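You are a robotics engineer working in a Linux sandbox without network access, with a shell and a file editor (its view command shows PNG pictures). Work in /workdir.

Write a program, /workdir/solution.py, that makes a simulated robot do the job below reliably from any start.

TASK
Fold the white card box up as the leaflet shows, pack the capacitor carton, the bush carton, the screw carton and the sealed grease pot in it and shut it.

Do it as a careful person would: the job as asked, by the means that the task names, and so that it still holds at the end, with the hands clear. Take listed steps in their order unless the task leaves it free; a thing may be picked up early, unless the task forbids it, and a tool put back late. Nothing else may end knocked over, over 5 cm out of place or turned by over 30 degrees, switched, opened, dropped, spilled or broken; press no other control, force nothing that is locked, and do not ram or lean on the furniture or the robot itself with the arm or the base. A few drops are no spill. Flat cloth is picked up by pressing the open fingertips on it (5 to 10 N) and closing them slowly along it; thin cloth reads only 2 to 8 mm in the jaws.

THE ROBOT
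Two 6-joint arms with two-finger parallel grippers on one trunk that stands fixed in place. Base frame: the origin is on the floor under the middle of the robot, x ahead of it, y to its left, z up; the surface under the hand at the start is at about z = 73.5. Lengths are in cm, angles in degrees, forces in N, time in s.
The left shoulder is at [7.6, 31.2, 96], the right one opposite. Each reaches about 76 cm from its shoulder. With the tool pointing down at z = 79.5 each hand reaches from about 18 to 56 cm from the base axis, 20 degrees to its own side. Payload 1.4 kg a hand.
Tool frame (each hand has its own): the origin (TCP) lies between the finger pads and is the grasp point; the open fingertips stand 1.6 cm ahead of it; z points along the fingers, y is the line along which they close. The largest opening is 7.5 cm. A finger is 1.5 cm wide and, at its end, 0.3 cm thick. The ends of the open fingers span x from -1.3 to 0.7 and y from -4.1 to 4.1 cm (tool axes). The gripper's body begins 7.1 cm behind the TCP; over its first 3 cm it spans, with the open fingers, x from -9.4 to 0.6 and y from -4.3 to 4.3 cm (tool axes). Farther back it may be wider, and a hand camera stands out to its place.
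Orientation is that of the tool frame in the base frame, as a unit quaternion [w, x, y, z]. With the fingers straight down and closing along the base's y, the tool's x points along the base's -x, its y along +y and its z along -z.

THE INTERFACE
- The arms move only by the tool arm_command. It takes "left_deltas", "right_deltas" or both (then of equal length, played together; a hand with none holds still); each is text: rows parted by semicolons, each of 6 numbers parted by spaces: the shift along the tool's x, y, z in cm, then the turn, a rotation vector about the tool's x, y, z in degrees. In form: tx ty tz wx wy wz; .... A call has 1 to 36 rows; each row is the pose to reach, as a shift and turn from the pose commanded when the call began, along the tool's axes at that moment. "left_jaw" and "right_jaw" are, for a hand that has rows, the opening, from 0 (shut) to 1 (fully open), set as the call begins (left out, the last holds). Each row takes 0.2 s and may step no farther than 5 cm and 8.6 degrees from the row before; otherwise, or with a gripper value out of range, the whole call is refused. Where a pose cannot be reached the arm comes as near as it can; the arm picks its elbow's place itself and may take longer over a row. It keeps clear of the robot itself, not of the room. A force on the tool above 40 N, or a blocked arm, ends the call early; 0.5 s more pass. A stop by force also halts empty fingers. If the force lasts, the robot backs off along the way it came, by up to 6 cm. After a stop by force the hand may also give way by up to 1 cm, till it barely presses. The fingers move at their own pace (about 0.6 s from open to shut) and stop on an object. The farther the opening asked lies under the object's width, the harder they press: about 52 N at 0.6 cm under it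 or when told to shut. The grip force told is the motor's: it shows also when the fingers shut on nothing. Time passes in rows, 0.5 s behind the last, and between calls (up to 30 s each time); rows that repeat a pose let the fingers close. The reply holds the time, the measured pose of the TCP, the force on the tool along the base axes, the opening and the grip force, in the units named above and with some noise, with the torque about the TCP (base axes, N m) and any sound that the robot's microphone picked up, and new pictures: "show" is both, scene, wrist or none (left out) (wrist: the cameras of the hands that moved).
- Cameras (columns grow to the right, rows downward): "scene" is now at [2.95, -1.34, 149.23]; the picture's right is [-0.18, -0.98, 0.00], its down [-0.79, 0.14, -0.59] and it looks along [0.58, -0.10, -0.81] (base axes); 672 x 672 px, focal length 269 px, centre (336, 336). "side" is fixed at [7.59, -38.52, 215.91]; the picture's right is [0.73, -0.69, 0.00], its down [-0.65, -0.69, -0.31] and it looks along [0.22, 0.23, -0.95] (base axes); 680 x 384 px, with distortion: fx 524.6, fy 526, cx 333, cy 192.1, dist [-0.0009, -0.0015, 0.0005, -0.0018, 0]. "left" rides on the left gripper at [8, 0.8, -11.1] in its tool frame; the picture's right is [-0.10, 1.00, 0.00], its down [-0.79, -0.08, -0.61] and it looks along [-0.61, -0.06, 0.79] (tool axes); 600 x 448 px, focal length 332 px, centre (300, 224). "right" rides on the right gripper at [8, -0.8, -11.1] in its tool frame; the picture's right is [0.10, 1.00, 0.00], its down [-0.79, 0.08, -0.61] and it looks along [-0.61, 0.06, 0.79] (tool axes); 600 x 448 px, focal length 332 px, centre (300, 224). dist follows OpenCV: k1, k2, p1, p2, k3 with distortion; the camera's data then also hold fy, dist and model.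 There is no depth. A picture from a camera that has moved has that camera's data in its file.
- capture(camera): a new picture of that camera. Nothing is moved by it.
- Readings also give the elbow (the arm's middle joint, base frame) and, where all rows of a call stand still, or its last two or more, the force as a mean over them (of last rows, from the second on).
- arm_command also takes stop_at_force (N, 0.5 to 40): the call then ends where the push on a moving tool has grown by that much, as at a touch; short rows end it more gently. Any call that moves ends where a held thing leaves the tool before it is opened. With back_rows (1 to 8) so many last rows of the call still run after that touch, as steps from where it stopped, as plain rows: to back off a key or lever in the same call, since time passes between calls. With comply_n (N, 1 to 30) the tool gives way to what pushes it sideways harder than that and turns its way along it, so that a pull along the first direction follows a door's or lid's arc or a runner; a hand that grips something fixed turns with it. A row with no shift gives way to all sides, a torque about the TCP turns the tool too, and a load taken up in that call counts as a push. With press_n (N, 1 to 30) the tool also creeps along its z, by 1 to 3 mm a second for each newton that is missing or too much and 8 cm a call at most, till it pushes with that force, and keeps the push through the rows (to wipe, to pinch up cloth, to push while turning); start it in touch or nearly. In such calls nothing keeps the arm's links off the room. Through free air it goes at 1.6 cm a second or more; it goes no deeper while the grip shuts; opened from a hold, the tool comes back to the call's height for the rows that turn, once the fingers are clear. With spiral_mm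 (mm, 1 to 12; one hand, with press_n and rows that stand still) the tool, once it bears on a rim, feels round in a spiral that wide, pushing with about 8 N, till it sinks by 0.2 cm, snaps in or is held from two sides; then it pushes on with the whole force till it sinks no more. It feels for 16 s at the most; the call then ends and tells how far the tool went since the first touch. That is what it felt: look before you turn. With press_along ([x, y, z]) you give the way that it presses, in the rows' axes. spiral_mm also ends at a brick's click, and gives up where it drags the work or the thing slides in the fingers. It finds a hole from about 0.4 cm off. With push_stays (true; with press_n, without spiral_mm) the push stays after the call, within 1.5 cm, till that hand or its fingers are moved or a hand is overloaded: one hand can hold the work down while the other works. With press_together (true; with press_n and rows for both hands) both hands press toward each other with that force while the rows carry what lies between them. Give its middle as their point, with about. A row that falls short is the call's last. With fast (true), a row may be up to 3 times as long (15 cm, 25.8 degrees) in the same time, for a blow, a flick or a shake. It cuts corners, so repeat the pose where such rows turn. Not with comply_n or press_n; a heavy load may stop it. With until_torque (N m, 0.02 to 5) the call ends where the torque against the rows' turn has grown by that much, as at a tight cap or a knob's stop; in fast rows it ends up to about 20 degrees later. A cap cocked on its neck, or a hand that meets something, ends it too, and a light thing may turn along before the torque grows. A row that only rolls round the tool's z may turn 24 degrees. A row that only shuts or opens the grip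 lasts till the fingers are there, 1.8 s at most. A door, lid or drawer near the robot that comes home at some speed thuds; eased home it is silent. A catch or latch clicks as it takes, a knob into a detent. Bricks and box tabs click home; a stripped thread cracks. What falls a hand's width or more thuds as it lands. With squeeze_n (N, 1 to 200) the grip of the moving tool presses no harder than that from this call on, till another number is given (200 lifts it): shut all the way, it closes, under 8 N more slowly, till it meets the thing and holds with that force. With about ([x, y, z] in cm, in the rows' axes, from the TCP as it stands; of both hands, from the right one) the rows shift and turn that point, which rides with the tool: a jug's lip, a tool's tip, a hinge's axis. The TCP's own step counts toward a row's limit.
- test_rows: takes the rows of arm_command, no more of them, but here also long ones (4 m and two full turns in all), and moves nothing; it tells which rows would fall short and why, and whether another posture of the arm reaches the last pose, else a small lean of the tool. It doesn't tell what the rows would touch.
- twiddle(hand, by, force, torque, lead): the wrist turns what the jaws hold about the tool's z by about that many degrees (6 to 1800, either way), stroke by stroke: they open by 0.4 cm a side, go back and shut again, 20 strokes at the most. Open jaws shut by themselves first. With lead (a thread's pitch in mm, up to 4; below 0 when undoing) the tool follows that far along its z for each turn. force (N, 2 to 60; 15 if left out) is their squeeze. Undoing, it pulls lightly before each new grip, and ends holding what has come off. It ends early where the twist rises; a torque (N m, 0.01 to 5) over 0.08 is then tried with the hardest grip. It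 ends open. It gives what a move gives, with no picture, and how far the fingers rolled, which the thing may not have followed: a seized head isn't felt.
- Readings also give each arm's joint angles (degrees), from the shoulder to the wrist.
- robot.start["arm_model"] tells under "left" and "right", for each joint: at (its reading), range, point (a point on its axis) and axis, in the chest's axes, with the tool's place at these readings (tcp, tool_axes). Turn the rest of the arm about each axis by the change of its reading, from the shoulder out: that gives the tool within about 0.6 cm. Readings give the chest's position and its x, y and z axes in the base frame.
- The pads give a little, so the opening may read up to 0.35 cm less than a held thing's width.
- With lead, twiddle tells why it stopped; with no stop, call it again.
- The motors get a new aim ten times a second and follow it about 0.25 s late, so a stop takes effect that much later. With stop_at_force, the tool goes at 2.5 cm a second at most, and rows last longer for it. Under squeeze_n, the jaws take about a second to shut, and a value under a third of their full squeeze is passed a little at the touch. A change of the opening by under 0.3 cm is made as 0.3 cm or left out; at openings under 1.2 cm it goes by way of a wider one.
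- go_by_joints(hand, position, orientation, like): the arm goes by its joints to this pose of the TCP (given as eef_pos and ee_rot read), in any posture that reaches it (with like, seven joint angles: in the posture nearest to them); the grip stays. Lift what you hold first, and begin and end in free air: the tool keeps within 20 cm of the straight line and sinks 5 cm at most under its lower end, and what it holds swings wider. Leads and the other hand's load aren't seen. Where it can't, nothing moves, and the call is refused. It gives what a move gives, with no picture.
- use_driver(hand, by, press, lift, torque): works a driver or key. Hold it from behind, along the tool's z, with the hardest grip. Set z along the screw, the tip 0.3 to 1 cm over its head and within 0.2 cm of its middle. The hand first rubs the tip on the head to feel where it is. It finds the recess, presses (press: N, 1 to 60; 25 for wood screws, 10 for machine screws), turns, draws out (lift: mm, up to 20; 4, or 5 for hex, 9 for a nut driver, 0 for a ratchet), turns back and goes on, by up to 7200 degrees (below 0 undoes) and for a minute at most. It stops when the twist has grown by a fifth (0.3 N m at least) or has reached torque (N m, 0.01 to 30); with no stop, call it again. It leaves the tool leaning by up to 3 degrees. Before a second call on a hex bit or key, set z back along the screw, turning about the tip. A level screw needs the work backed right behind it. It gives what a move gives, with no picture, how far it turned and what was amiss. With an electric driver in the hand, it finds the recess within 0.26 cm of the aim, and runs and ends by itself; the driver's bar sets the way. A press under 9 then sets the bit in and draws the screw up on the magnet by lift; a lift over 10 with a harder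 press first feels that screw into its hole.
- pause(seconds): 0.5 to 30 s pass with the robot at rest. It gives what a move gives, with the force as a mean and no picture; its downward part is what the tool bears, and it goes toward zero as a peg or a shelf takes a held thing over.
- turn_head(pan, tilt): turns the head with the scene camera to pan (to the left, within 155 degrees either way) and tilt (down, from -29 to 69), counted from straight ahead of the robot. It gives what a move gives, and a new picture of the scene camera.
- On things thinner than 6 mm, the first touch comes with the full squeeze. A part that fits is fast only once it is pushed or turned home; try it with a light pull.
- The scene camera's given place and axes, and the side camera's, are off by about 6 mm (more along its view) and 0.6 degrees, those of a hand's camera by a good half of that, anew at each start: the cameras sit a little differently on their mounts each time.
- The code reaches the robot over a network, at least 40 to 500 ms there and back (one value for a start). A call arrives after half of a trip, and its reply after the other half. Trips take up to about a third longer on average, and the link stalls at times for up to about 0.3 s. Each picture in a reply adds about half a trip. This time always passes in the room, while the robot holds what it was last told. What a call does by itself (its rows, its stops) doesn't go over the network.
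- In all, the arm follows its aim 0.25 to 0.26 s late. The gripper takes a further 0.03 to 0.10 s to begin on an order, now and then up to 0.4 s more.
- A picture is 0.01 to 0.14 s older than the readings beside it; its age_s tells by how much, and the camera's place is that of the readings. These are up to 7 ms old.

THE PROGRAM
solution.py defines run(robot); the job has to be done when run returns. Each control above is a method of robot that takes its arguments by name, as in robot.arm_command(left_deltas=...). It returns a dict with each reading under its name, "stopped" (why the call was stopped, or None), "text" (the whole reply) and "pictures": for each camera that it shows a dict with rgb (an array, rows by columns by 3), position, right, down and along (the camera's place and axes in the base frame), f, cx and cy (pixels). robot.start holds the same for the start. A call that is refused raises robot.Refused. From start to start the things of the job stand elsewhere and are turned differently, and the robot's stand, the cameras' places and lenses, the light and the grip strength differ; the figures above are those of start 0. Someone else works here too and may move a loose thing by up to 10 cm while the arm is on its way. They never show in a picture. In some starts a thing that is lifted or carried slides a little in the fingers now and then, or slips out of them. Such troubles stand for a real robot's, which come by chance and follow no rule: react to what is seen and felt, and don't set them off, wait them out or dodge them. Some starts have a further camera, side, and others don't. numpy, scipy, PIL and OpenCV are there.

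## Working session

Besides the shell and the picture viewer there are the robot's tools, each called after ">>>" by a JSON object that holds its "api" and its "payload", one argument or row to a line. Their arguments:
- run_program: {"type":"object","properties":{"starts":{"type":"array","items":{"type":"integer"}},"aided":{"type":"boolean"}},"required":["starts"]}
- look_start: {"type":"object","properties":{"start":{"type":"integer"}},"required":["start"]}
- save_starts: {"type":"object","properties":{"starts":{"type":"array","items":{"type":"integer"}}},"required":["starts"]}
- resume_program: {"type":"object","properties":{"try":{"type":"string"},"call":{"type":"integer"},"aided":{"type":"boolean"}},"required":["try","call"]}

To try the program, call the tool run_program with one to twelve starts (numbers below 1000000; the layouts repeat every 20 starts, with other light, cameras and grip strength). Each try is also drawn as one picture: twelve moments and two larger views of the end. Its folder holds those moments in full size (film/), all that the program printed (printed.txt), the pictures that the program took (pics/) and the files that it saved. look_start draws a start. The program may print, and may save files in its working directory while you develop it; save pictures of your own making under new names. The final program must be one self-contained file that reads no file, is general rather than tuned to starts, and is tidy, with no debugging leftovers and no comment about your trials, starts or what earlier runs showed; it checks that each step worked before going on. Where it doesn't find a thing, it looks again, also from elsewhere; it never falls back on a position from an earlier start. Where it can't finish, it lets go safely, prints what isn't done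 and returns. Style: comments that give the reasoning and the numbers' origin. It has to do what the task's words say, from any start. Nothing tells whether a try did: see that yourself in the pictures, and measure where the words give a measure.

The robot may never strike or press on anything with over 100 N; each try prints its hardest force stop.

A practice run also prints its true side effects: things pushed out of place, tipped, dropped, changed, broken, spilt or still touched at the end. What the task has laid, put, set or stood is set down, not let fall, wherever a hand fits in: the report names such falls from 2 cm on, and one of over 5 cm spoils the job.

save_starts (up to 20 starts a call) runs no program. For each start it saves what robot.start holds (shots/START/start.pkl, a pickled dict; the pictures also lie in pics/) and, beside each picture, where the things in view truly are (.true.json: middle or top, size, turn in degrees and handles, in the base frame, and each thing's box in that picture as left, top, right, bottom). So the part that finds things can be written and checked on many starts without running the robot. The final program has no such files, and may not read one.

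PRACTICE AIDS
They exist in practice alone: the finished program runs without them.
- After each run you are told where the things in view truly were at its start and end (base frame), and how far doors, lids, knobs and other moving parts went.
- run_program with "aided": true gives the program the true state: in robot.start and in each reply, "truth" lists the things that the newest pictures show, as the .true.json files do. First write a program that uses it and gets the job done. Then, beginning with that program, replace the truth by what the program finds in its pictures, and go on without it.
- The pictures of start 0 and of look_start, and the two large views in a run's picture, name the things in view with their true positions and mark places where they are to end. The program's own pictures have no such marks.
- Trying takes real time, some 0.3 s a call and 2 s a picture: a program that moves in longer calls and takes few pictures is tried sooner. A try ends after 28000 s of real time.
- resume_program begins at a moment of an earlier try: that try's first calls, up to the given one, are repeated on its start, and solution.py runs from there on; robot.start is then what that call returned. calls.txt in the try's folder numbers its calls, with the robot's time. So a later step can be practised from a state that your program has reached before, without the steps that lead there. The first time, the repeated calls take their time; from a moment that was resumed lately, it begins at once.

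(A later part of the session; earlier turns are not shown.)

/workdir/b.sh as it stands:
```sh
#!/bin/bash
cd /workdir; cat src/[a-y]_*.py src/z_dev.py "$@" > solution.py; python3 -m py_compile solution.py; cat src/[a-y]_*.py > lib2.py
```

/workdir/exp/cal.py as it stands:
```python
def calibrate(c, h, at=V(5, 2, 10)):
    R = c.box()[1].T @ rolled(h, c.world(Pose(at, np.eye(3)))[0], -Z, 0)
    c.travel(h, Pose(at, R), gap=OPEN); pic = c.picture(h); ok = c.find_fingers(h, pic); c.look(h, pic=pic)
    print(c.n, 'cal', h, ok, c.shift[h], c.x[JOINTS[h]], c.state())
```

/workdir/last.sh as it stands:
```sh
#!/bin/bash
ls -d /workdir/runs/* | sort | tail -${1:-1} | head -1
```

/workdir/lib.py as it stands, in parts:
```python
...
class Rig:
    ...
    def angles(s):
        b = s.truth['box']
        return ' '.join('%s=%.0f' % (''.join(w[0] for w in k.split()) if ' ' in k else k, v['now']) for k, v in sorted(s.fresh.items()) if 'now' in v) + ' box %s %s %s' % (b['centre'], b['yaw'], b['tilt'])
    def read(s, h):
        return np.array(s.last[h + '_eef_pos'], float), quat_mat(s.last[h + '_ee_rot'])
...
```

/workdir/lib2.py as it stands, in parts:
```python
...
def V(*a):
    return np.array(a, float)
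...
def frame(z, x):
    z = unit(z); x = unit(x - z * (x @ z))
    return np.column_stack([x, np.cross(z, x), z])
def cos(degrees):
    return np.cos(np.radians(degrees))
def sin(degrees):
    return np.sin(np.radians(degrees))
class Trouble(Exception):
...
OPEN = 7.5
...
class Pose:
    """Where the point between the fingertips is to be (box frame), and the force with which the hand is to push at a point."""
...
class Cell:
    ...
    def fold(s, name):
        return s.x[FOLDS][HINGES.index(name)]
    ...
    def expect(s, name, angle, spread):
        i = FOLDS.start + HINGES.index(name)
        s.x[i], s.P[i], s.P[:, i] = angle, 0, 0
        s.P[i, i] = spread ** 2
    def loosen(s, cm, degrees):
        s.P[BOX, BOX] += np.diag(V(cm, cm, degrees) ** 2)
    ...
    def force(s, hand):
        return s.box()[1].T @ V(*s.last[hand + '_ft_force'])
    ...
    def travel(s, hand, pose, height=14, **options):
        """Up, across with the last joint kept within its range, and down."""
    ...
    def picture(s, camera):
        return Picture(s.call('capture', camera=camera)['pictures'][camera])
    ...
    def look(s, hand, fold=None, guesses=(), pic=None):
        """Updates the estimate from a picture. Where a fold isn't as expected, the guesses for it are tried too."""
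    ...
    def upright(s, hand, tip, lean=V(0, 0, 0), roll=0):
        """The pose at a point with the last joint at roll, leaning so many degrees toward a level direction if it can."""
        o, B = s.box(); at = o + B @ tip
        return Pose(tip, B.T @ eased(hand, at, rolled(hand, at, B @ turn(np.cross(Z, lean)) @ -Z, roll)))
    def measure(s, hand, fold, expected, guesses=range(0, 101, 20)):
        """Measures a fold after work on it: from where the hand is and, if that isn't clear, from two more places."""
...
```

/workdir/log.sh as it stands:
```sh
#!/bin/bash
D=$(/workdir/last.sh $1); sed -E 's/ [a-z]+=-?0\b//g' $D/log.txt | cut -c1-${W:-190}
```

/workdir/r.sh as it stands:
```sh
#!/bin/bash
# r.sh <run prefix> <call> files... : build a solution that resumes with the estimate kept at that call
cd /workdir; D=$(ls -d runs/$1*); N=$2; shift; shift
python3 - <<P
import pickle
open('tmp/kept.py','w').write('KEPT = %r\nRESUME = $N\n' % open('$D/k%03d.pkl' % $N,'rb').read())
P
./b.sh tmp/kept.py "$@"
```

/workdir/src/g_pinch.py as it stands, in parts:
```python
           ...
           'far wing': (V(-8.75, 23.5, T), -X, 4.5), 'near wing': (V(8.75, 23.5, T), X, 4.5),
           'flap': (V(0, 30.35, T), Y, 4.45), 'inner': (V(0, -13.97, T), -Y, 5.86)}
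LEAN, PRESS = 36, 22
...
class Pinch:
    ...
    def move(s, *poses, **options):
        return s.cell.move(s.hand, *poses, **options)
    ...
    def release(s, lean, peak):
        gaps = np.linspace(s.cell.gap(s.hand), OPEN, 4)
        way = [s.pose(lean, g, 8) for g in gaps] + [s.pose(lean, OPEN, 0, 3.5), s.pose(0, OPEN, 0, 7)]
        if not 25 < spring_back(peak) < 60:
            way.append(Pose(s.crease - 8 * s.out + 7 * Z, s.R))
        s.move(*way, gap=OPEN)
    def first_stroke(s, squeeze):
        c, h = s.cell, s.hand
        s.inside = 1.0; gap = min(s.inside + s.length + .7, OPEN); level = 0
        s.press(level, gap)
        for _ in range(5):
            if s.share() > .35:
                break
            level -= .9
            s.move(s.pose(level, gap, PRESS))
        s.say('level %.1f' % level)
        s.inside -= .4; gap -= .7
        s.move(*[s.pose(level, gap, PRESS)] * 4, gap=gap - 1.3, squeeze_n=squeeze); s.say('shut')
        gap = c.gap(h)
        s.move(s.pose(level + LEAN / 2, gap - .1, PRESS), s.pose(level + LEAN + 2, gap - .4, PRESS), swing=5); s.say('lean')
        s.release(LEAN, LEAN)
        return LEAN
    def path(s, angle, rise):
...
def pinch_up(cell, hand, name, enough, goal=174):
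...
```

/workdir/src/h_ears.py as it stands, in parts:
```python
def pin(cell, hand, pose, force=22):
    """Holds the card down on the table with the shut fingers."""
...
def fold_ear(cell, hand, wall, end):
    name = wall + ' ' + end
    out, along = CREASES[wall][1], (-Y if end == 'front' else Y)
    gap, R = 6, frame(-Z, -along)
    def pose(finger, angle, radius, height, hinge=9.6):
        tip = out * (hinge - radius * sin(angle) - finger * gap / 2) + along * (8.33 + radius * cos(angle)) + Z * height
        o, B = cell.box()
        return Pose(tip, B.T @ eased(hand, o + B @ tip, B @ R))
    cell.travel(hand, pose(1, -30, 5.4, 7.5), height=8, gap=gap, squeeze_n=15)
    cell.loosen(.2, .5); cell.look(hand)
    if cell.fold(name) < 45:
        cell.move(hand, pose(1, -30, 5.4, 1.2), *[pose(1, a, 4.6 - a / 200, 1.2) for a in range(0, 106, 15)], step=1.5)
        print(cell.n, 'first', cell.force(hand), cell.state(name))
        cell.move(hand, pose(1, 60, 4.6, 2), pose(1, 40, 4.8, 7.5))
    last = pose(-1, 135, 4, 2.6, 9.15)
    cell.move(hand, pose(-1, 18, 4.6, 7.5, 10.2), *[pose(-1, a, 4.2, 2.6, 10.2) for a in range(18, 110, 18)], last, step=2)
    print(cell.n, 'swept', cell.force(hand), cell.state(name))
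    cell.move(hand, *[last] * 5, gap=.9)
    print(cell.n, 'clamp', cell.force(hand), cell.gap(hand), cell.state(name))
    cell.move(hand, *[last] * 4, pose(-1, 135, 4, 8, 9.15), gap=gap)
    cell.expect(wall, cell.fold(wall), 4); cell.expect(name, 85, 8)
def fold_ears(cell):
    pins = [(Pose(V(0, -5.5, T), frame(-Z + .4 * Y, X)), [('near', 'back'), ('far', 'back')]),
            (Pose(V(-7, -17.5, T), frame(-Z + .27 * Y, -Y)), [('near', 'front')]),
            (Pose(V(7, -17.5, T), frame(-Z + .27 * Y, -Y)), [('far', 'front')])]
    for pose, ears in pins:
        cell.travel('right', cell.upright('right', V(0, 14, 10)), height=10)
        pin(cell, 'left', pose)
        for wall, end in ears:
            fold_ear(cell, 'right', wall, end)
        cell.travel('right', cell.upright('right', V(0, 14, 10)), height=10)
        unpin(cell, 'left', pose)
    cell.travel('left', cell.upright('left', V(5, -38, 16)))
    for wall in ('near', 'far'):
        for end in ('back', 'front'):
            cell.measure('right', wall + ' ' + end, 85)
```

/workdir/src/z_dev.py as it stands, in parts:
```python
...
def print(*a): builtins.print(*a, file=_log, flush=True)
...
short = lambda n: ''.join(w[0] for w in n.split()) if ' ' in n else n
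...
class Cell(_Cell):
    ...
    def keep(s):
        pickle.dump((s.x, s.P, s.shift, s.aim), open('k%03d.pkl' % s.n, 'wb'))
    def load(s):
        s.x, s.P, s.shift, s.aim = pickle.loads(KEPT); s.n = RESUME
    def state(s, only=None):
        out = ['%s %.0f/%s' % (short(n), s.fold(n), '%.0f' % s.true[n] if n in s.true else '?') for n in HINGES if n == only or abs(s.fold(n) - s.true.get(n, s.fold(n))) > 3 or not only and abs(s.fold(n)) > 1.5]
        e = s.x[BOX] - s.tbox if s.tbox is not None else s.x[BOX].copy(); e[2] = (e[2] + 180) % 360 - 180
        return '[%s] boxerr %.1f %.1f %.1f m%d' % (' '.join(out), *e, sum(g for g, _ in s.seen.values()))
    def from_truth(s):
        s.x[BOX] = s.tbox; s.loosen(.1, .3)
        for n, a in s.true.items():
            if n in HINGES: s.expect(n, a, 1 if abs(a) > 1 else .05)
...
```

```bash
cd /workdir && python3 - <<'E'
s=open('src/h_ears.py').read()
s=s.replace("""    gap, R = 6, frame(-Z, -along)
""","""    gap, slant = 6, (.36 if end == 'front' else 0)
    R = frame(-Z + slant * along, -along)
""").replace("(8.33 + radius * cos(angle))","(8.33 + radius * cos(angle) + slant * max(3.5 - height, 0))")
s=s.replace("pose(-1, 135, 4, 8, 9.15), gap=gap)","pose(-1, 135, 4, 5.5, 9.15), pose(-1, 100, 3, 8, 9.15), gap=gap)")
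s=s.replace("Pose(V(0, -5.5, T), frame(-Z + .4 * Y, X))","Pose(V(2, -7.2, T), frame(-Z + .5 * Y, X))").replace("Pose(V(-7, -17.5, T), frame(-Z + .27 * Y, -Y))","Pose(V(-6.5, -17.8, T), frame(-Z + .5 * Y, X))").replace("Pose(V(7, -17.5, T), frame(-Z + .27 * Y, -Y))","Pose(V(6.5, -17.8, T), frame(-Z + .3 * Y - .1 * X, -Y))")
s=s.replace("gap=.9)","gap=1.1)")
s=s.replace("        print(cell.n, 'first', cell.force(hand), cell.state(name))\n","").replace("    print(cell.n, 'swept', cell.force(hand), cell.state(name))\n","")
open('src/h_ears.py','w').write(s)
E
cat > exp/p4.py <<'E'
def run(robot):
    c = Cell(robot); c.load()
    fold_ears(c); c.keep()
E
./r.sh 037 112 exp/p4.py
```

```text
(no output)
```

>>> {"api": "resume_program", "payload": {
  "try": "037_start5",
  "call": 112,
  "aided": true
}}

```text
start 5: the program ran to its end; ended at 317 s after 52 calls; force stops 0; side effects: none; picture: runs/040_start5/film.png
truly, at the start (base frame, cm): white card box middle [41.6, -18.5, 73.6], turned -171.0 degrees; capacitor carton middle [58.9, 30.7, 75.8], turned -7.0 degrees; white card box inside top [41.6, -18.7, 73.8], turned -171.0 degrees; bush carton middle [65.2, 24.0, 75.7], turned -7.0 degrees; screw carton middle [57.6, 19.8, 75.6], turned -7.0 degrees; sealed grease pot middle [64.0, 14.0, 75.7], turned -7.0 degrees; white card box right front ear middle [28.1, -9.2, 73.6], turned to -0.0 degrees (shut 90.0, open 0.0); white card box front wall middle [39.8, -7.3, 73.6], turned to -0.0 degrees (shut 90.0, open 0.0); white card box wall top middle [39.3, -4.4, 73.6], turned to -0.0 degrees (shut 90.0, open 0.0); white card box inner wall middle [38.9, -1.5, 73.6], turned to -0.0 degrees (shut 90.0, open 0.0); white card box right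 side middle [29.9, -20.4, 73.6], turned to 0.0 degrees (shut 90.0, open 0.0); white card box left front ear middle [51.4, -5.6, 73.6], turned to -0.0 degrees (shut 90.0, open 0.0); white card box left side middle [53.2, -16.7, 73.6], turned to 0.0 degrees (shut 90.0, open 0.0); white card box right back ear middle [31.7, -31.5, 73.6], turned to 0.0 degrees (shut 90.0, open 0.0); white card box back wall middle [43.3, -29.7, 73.6], turned to -0.0 degrees (shut 90.0, open 0.0); white card box left back ear middle [55.0, -27.8, 73.6], turned to 0.0 degrees (shut 90.0, open 0.0)
truly, at the end (base frame, cm): white card box middle [40.3, -19.5, 73.7], turned -169.0 degrees; capacitor carton middle [58.9, 30.7, 75.8], turned -7.0 degrees; white card box inside top [40.3, -19.7, 73.8], turned -169.0 degrees; bush carton middle [65.2, 24.0, 75.7], turned -7.0 degrees; screw carton middle [57.6, 19.8, 75.6], turned -7.0 degrees; sealed grease pot middle [64.0, 14.0, 75.7], turned -7.0 degrees; white card box left back ear middle [49.0, -26.0, 77.2], turned to 95.9 degrees (shut 90.0, open 0.0); white card box back wall middle [42.4, -30.7, 73.6], turned to 0.0 degrees (shut 90.0, open 0.0); white card box left side middle [50.2, -17.6, 76.1], turned to 68.9 degrees (shut 90.0, open 0.0); white card box right back ear middle [34.3, -29.0, 77.3], turned to 93.2 degrees (shut 90.0, open 0.0); white card box left lid wing middle [55.1, -39.6, 73.7], turned to 0.0 degrees (shut 90.0, open 0.0); white card box lid middle [44.4, -41.3, 73.6], turned to 0.0 degrees (shut 90.0, open 0.0); white card box left front ear middle [46.0, -10.0, 77.2], turned to 89.8 degrees (shut 90.0, open 0.0); white card box right side middle [30.2, -21.4, 76.1], turned to 65.1 degrees (shut 90.0, open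 0.0); white card box right front ear middle [31.3, -12.9, 77.3], turned to 92.4 degrees (shut 90.0, open 0.0); white card box front wall middle [38.2, -8.4, 73.7], turned to -0.0 degrees (shut 90.0, open 0.0)
truly, parts that move: white card box right front ear turns from 90 (shut) to 0 (open) degrees: -0 at the start, -1 to 172 on the way, 92.4 at the end; white card box front wall turns from 90 (shut) to 0 (open) degrees: -0 at the start, -0 to -0 on the way, -0 at the end; white card box wall top turns from 90 (shut) to 0 (open) degrees: -0 at the start, -0.1 to -0 on the way, -0.1 at the end; white card box inner wall turns from 90 (shut) to 0 (open) degrees: -0 at the start, -0 to 0.1 on the way, 0.1 at the end; white card box right side turns from 90 (shut) to 0 (open) degrees: 0 at the start, 0 to 89.1 on the way, 65.1 at the end; white card box left front ear turns from 90 (shut) to 0 (open) degrees: -0 at the start, -0 to 166.6 on the way, 89.8 at the end; white card box left side turns from 90 (shut) to 0 (open) degrees: 0 at the start, 0 to 90.5 on the way, 68.9 at the end; white card box right back ear turns from 90 (shut) to 0 (open) degrees: 0 at the start, -1 to 169.9 on the way, 93.2 at the end
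```

```bash
cd /workdir && W=170 ./log.sh; tail -1 $(./last.sh)/calls.txt
```

```text
115 pin left [-2.1  -3.17 22.1 ] sink 0.00 [ 2.34 -7.88 -0.22]
121 clamp [ 1.32 -0.55  1.1 ] 1.08 [near 69/83 nb -0/170] boxerr 0.3 -0.2 -0.5 m136
128 clamp [ 1.12 -0.    0.6 ] 1.15 [near 69/65 nb 85/93 far 73/82 fb -0/171] boxerr 0.5 -0.1 -0.5 m119
134 pin left [-2.12 -1.03 18.4 ] sink 0.00 [ -6.07 -18.34  -0.24]
140 clamp [-2.46  0.47 -1.6 ] 1.04 [near 65/82 nf 0/172 nb 85/93 far 73/69 fb 85/96] boxerr 0.1 0.2 -0.3 m60
146 pin left [ 2.09 -2.94 24.1 ] sink 0.00 [  6.92 -18.49   0.14]
152 clamp [0.96 0.23 0.1 ] 1.15 [nf 85/92 nb 85/93 far 68/85 ff 0/167 fb 85/96] boxerr 0.3 0.1 -0.3 m99
157 near back ok +1 (11, 12) 1.3 [nf 85/92 nb 95/93 ff 85/90 fb 85/96] boxerr 0.2 -0.2 -0.1 m117
160 near front ok +3 (15, 16) 0.8 [nf 92/92 fb 85/96] boxerr 0.2 -0.1 -0.4 m112
163 far back ok +3 (17, 20) 0.7 [fb 96/96] boxerr 0.2 -0.0 -0.5 m128
164 far front ok +1 (17, 19) 0.8 [ff 89/90] boxerr 0.3 -0.0 -0.4 m128
164 317.3 s capture
```

```bash
cd /workdir
python3 - <<'E'
s=open('src/g_pinch.py').read()
s=s.replace("'inner': (V(0, -13.97, T), -Y, 5.86)","'inner': (V(0, -15.2, T), -Y, 4.63)")
s=s.replace("def first_stroke(s, squeeze):","def first_stroke(s, squeeze, lean=LEAN):")
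s=s.replace("""        s.move(s.pose(level + LEAN / 2, gap - .1, PRESS), s.pose(level + LEAN + 2, gap - .4, PRESS), swing=5); s.say('lean')
        s.release(LEAN, LEAN)
        return LEAN""","""        s.move(s.pose(level + lean / 2, gap - .1, PRESS), s.pose(level + lean + 2, gap - .4, PRESS), swing=5); s.say('lean')
        s.release(lean, lean)
        return lean""")
open('src/g_pinch.py','w').write(s)
E
cat > src/i_front.py <<'E'
def strip(front, top, inner, along=5.19):
    """The point so far down the inner wall, on its outer face, with the three folds at these angles."""
    point = V(0, -8.65, T / 2)
    for length, angle in ((5.32, front), (.67, front + top), (along, front + top + inner)):
        point = point + length * V(0, -cos(angle), sin(angle))
    return point - T / 2 * V(0, sin(angle), cos(angle))
def edge_height(cell):
    return strip(*(cell.fold(name) for name in ('front', 'top', 'inner')))[2]
def lift_inner_wall(cell):
    pinch = Pinch(cell, 'right', 'inner')
    for squeeze in (20, 24, 28, 28):
        cell.travel('right', pinch.pose(0, OPEN, 0, 7), height=7, gap=OPEN)
        cell.loosen(.3, 1); cell.look('right')
        pinch.first_stroke(squeeze, 50)
        cell.expect('top', 3, 3)
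        cell.measure('right', 'inner', 15, (0, 30))
        print('edge', edge_height(cell), cell.state())
        if edge_height(cell) > .9:
            return
    raise Trouble('the inner wall does not come off the table')
def roll_front(cell):
    hand = 'left'
    def pose(lead, lean, gap, push=0):
        """The leading finger's tip at a point, the hand leaning outward."""
        R = frame(V(0, sin(lean), -cos(lean)), X)
        return Pose(lead + 2 * X - V(0, cos(lean), sin(lean)) * gap / 2, R, push * Y)
    def say(t):
        cell.picture(hand); p = cell.pose(hand); y = p.R[:, 1] * np.sign(p.R[1, 1])
        print(cell.n, t, 'lead', (p.tip + y * cell.gap(hand) / 2)[1:], 'trail', (p.tip - y * cell.gap(hand) / 2)[1:], cell.force(hand), cell.last['left_gripper_force'],
              ' '.join('%s %.0f' % (short(n), cell.true[n]) for n in ('front', 'top', 'inner', 'near', 'far', 'near front', 'far front')))
        cell.keep()
    cell.travel(hand, pose(V(0, -20.6, 5), 30, 0), gap=0)
    cell.look(hand); say('hover')
    edge = lambda *angles: strip(*angles) + V(0, .65 - .3, -1.7)
    cell.move(hand, pose(V(0, -20.6, .6), 30, 0), pose(V(0, -19.3, .55), 30, 0), step=1); say('in')
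    cell.move(hand, pose(edge(10, 8, 12), 32, 0), pose(edge(22, 12, 16), 36, 0), pose(strip(38, 18, 22, 3.4) - .3 * Y, 40, 0), step=1); say('up')
    cell.move(hand, pose(strip(52, 24, 24, 3.4), 40, 0), step=1); say('up')
    cell.move(hand, *[pose(strip(52, 24, 24, 3.4), 40, 5.5)] * 3, gap=5.5, squeeze_n=20); say('open')
    cell.move(hand, pose(strip(65, 32, 30, 3.4), 40, 5.5), pose(strip(75, 40, 36, 3.4), 40, 5.5), step=1); say('over')
    for top, lean in ((45, 38), (58, 32), (68, 24), (78, 13), (90, 0)):
        lead = strip(90, top, top, 3.3)
        gap = (lead[1] + 8.79) / cos(lean)
        cell.move(hand, *[pose(lead, lean, gap, 3)] * 3, gap=gap - .3, step=1); say('top %d gap %.1f' % (top, gap))
    cell.move(hand, *[pose(lead, 0, gap)] * 4, gap=0, squeeze_n=30); say('shut')
    cell.move(hand, *[pose(lead, 0, gap)] * 3, gap=3); say('open')
E
cat > exp/p3.py <<'E'
def run(robot):
    c = Cell(robot); c.from_truth()
    calibrate(c, 'right')
    lift_inner_wall(c)
    pinch_up(c, 'right', 'far', 68, 138)
    pinch_up(c, 'right', 'near', 68, 138)
    c.travel('right', c.upright('right', V(0, 25, 12)))
    calibrate(c, 'left', V(3, -6, 10))
    fold_ears(c)
    pin(c, 'right', Pose(V(0, 4, T), frame(-Z - .5 * Y, X))); c.keep()
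    roll_front(c)
E
./b.sh exp/cal.py exp/p3.py
```

```text
(no output)
```

>>> {"api": "run_program", "payload": {
  "starts": [5],
  "aided": true
}}

```text
start 5: the program crashed; ended at 207 s after 130 calls; force stops 0; side effects: none; picture: runs/041_start5/film.png
truly, at the start (base frame, cm): white card box middle [41.6, -18.5, 73.6], turned -171.0 degrees; capacitor carton middle [58.9, 30.7, 75.8], turned -7.0 degrees; white card box inside top [41.6, -18.7, 73.8], turned -171.0 degrees; bush carton middle [65.2, 24.0, 75.7], turned -7.0 degrees; screw carton middle [57.6, 19.8, 75.6], turned -7.0 degrees; sealed grease pot middle [64.0, 14.0, 75.7], turned -7.0 degrees; white card box right front ear middle [28.1, -9.2, 73.6], turned to -0.0 degrees (shut 90.0, open 0.0); white card box front wall middle [39.8, -7.3, 73.6], turned to -0.0 degrees (shut 90.0, open 0.0); white card box wall top middle [39.3, -4.4, 73.6], turned to -0.0 degrees (shut 90.0, open 0.0); white card box inner wall middle [38.9, -1.5, 73.6], turned to -0.0 degrees (shut 90.0, open 0.0); white card box right side middle [29.9, -20.4, 73.6], turned to 0.0 degrees (shut 90.0, open 0.0); white card box left front ear middle [51.4, -5.6, 73.6], turned to -0.0 degrees (shut 90.0, open 0.0); white card box left side middle [53.2, -16.7, 73.6], turned to 0.0 degrees (shut 90.0, open 0.0); white card box right back ear middle [31.7, -31.5, 73.6], turned to 0.0 degrees (shut 90.0, open 0.0); white card box back wall middle [43.3, -29.7, 73.6], turned to -0.0 degrees (shut 90.0, open 0.0); white card box left back ear middle [55.0, -27.8, 73.6], turned to 0.0 degrees (shut 90.0, open 0.0)
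truly, at the end (base frame, cm): white card box middle [38.9, -20.2, 73.7], turned -168.0 degrees; capacitor carton middle [58.9, 30.7, 75.8], turned -7.0 degrees; white card box inside top [39.0, -20.3, 73.8], turned -168.0 degrees; bush carton middle [65.2, 24.0, 75.7], turned -7.0 degrees; screw carton middle [57.6, 19.8, 75.6], turned -7.0 degrees; sealed grease pot middle [64.0, 14.0, 75.7], turned -7.0 degrees; white card box lid middle [43.6, -41.8, 73.7], turned to 0.0 degrees (shut 90.0, open 0.0); white card box lid flap middle [45.9, -51.9, 73.7], turned to -0.0 degrees (shut 90.0, open 0.0); white card box left lid wing middle [54.2, -39.8, 73.7], turned to 0.0 degrees (shut 90.0, open 0.0); white card box right lid wing middle [33.2, -44.4, 73.7], turned to 0.0 degrees (shut 90.0, open 0.0); white card box back wall middle [41.4, -31.2, 73.7], turned to 0.0 degrees (shut 90.0, open 0.0); white card box left back ear middle [51.0, -29.1, 76.2], turned to -0.3 degrees (shut 90.0, open 0.0); white card box right back ear middle [31.4, -33.3, 76.1], turned to -0.9 degrees (shut 90.0, open 0.0); white card box left side middle [48.6, -18.1, 76.2], turned to 74.6 degrees (shut 90.0, open 0.0); white card box right side middle [29.1, -22.3, 76.1], turned to 69.2 degrees (shut 90.0, open 0.0); white card box front wall middle [36.5, -9.1, 73.7], turned to 0.0 degrees (shut 90.0, open 0.0)
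truly, parts that move: white card box right front ear turns from 90 (shut) to 0 (open) degrees: -0 at the start, -3.4 to 0.1 on the way, -0.9 at the end; white card box front wall turns from 90 (shut) to 0 (open) degrees: -0 at the start, -0.1 to 0.3 on the way, 0 at the end; white card box wall top turns from 90 (shut) to 0 (open) degrees: -0 at the start, -0 to 2.5 on the way, 0.9 at the end; white card box inner wall turns from 90 (shut) to 0 (open) degrees: -0 at the start, -0 to 51.6 on the way, 21.4 at the end; white card box right side turns from 90 (shut) to 0 (open) degrees: 0 at the start, 0 to 136.4 on the way, 69.2 at the end; white card box left front ear turns from 90 (shut) to 0 (open) degrees: -0 at the start, -6.1 to 0.1 on the way, -0.3 at the end; white card box left side turns from 90 (shut) to 0 (open) degrees: 0 at the start, 0 to 137.9 on the way, 74.6 at the end; white card box right back ear turns from 90 (shut) to 0 (open) degrees: 0 at the start, -3.4 to 1 on the way, -0.9 at the end
Traceback (most recent call last):
  File "solution.py", line 681, in run
    calibrate(c, 'left', V(3, -6, 10))
    ~~~~~~~~~^^^^^^^^^^^^^^^^^^^^^^^^^
  File "solution.py", line 672, in calibrate
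    c.travel(h, Pose(at, R), gap=OPEN); pic = c.picture(h); ok = c.find_fingers(h, pic); c.look(h, pic=pic)
    ~~~~~~~~^^^^^^^^^^^^^^^^^^^^^^^^^^
  File "solution.py", line 318, in travel
    roll0, roll1 = (arm(hand, t, R)[0][5] for t, R in (s.reading(hand), (t1, R1)))
    ^^^^^^^^^^^^
  File "solution.py", line 318, in <genexpr>
    roll0, roll1 = (arm(hand, t, R)[0][5] for t, R in (s.reading(hand), (t1, R1)))
                    ~~~~~~~~~~~~~~~^^^
TypeError: 'NoneType' object is not subscriptable
```

```bash
cd /workdir && W=170 ./log.sh
```

```text
2 cal right True [ 0.12  0.34 -0.24] [-0.57 -0.73  0.41 -0.3  -0.46  1.52] [] boxerr 0.0 0.0 0.0 m167
16 inner ok +5 (53, 53) 2.9 [inner 19/21] boxerr 0.3 0.0 -0.5 m128
edge 2.0551672883738283 [top 3/1 inner 19/21] boxerr 0.3 0.0 -0.5 m128
28 far ok +3 (37, 37) 1.1 [far 17/18] boxerr 0.1 0.1 -0.1 m155
36 far ok +1 (41, 41) 1.3 [far 30/30] boxerr 0.2 0.0 -0.7 m124
45 far ok +1 (42, 42) 1.2 [far 42/42] boxerr 0.0 0.1 -0.6 m129
54 far ok +1 (41, 41) 1.0 [far 57/57] boxerr 0.0 -0.0 -0.5 m135
63 far ok +1 (33, 33) 2.3 [far 64/61] boxerr 0.2 0.3 -0.0 m106
73 far ok +1 (31, 31) 1.7 [far 76/75] boxerr 0.3 0.2 0.1 m103
87 near ok +1 (20, 40) 3.2 [near 15/17] boxerr 0.1 0.0 -0.1 m101
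98 near ok +3 (47, 47) 0.6 [near 31/29] boxerr 0.3 0.1 0.0 m151
108 near ok +1 (35, 43) 2.6 [near 44/42] boxerr 0.2 0.2 -0.0 m79
118 near ok +1 (36, 39) 3.1 [near 59/58] boxerr 0.2 0.1 0.1 m108
129 near ok +1 (38, 38) 2.2 [near 70/69] boxerr 0.3 0.0 -0.0 m110
```

```bash
cd /workdir && ls && wc -l src/* && cat b.sh r.sh log.sh last.sh
```

```text
__pycache__
b.sh
base.py
dev.py
devv.py
exp
kin.py
last.sh
lib.py
lib2.py
log.sh
mk.sh
mklib.sh
model.py
pics
r.sh
replay.py
runs
sh.py
shots
solution.py
src
start0
tmp
vis.py
   25 src/a_head.py
   56 src/b_kin.py
   33 src/c_model.py
  112 src/d_vis.py
  175 src/e_cell.py
  118 src/g_pinch.py
   50 src/h_ears.py
   45 src/i_front.py
   55 src/z_dev.py
  669 total
#!/bin/bash
cd /workdir; cat src/[a-y]_*.py src/z_dev.py "$@" > solution.py; python3 -m py_compile solution.py; cat src/[a-y]_*.py > lib2.py
#!/bin/bash
# r.sh <run prefix> <call> files... : build a solution that resumes with the estimate kept at that call
cd /workdir; D=$(ls -d runs/$1*); N=$2; shift; shift
python3 - <<P
import pickle
open('tmp/kept.py','w').write('KEPT = %r\nRESUME = $N\n' % open('$D/k%03d.pkl' % $N,'rb').read())
P
./b.sh tmp/kept.py "$@"
#!/bin/bash
D=$(/workdir/last.sh $1); sed -E 's/ [a-z]+=-?0\b//g' $D/log.txt | cut -c1-${W:-190}
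#!/bin/bash
ls -d /workdir/runs/* | sort | tail -${1:-1} | head -1
```

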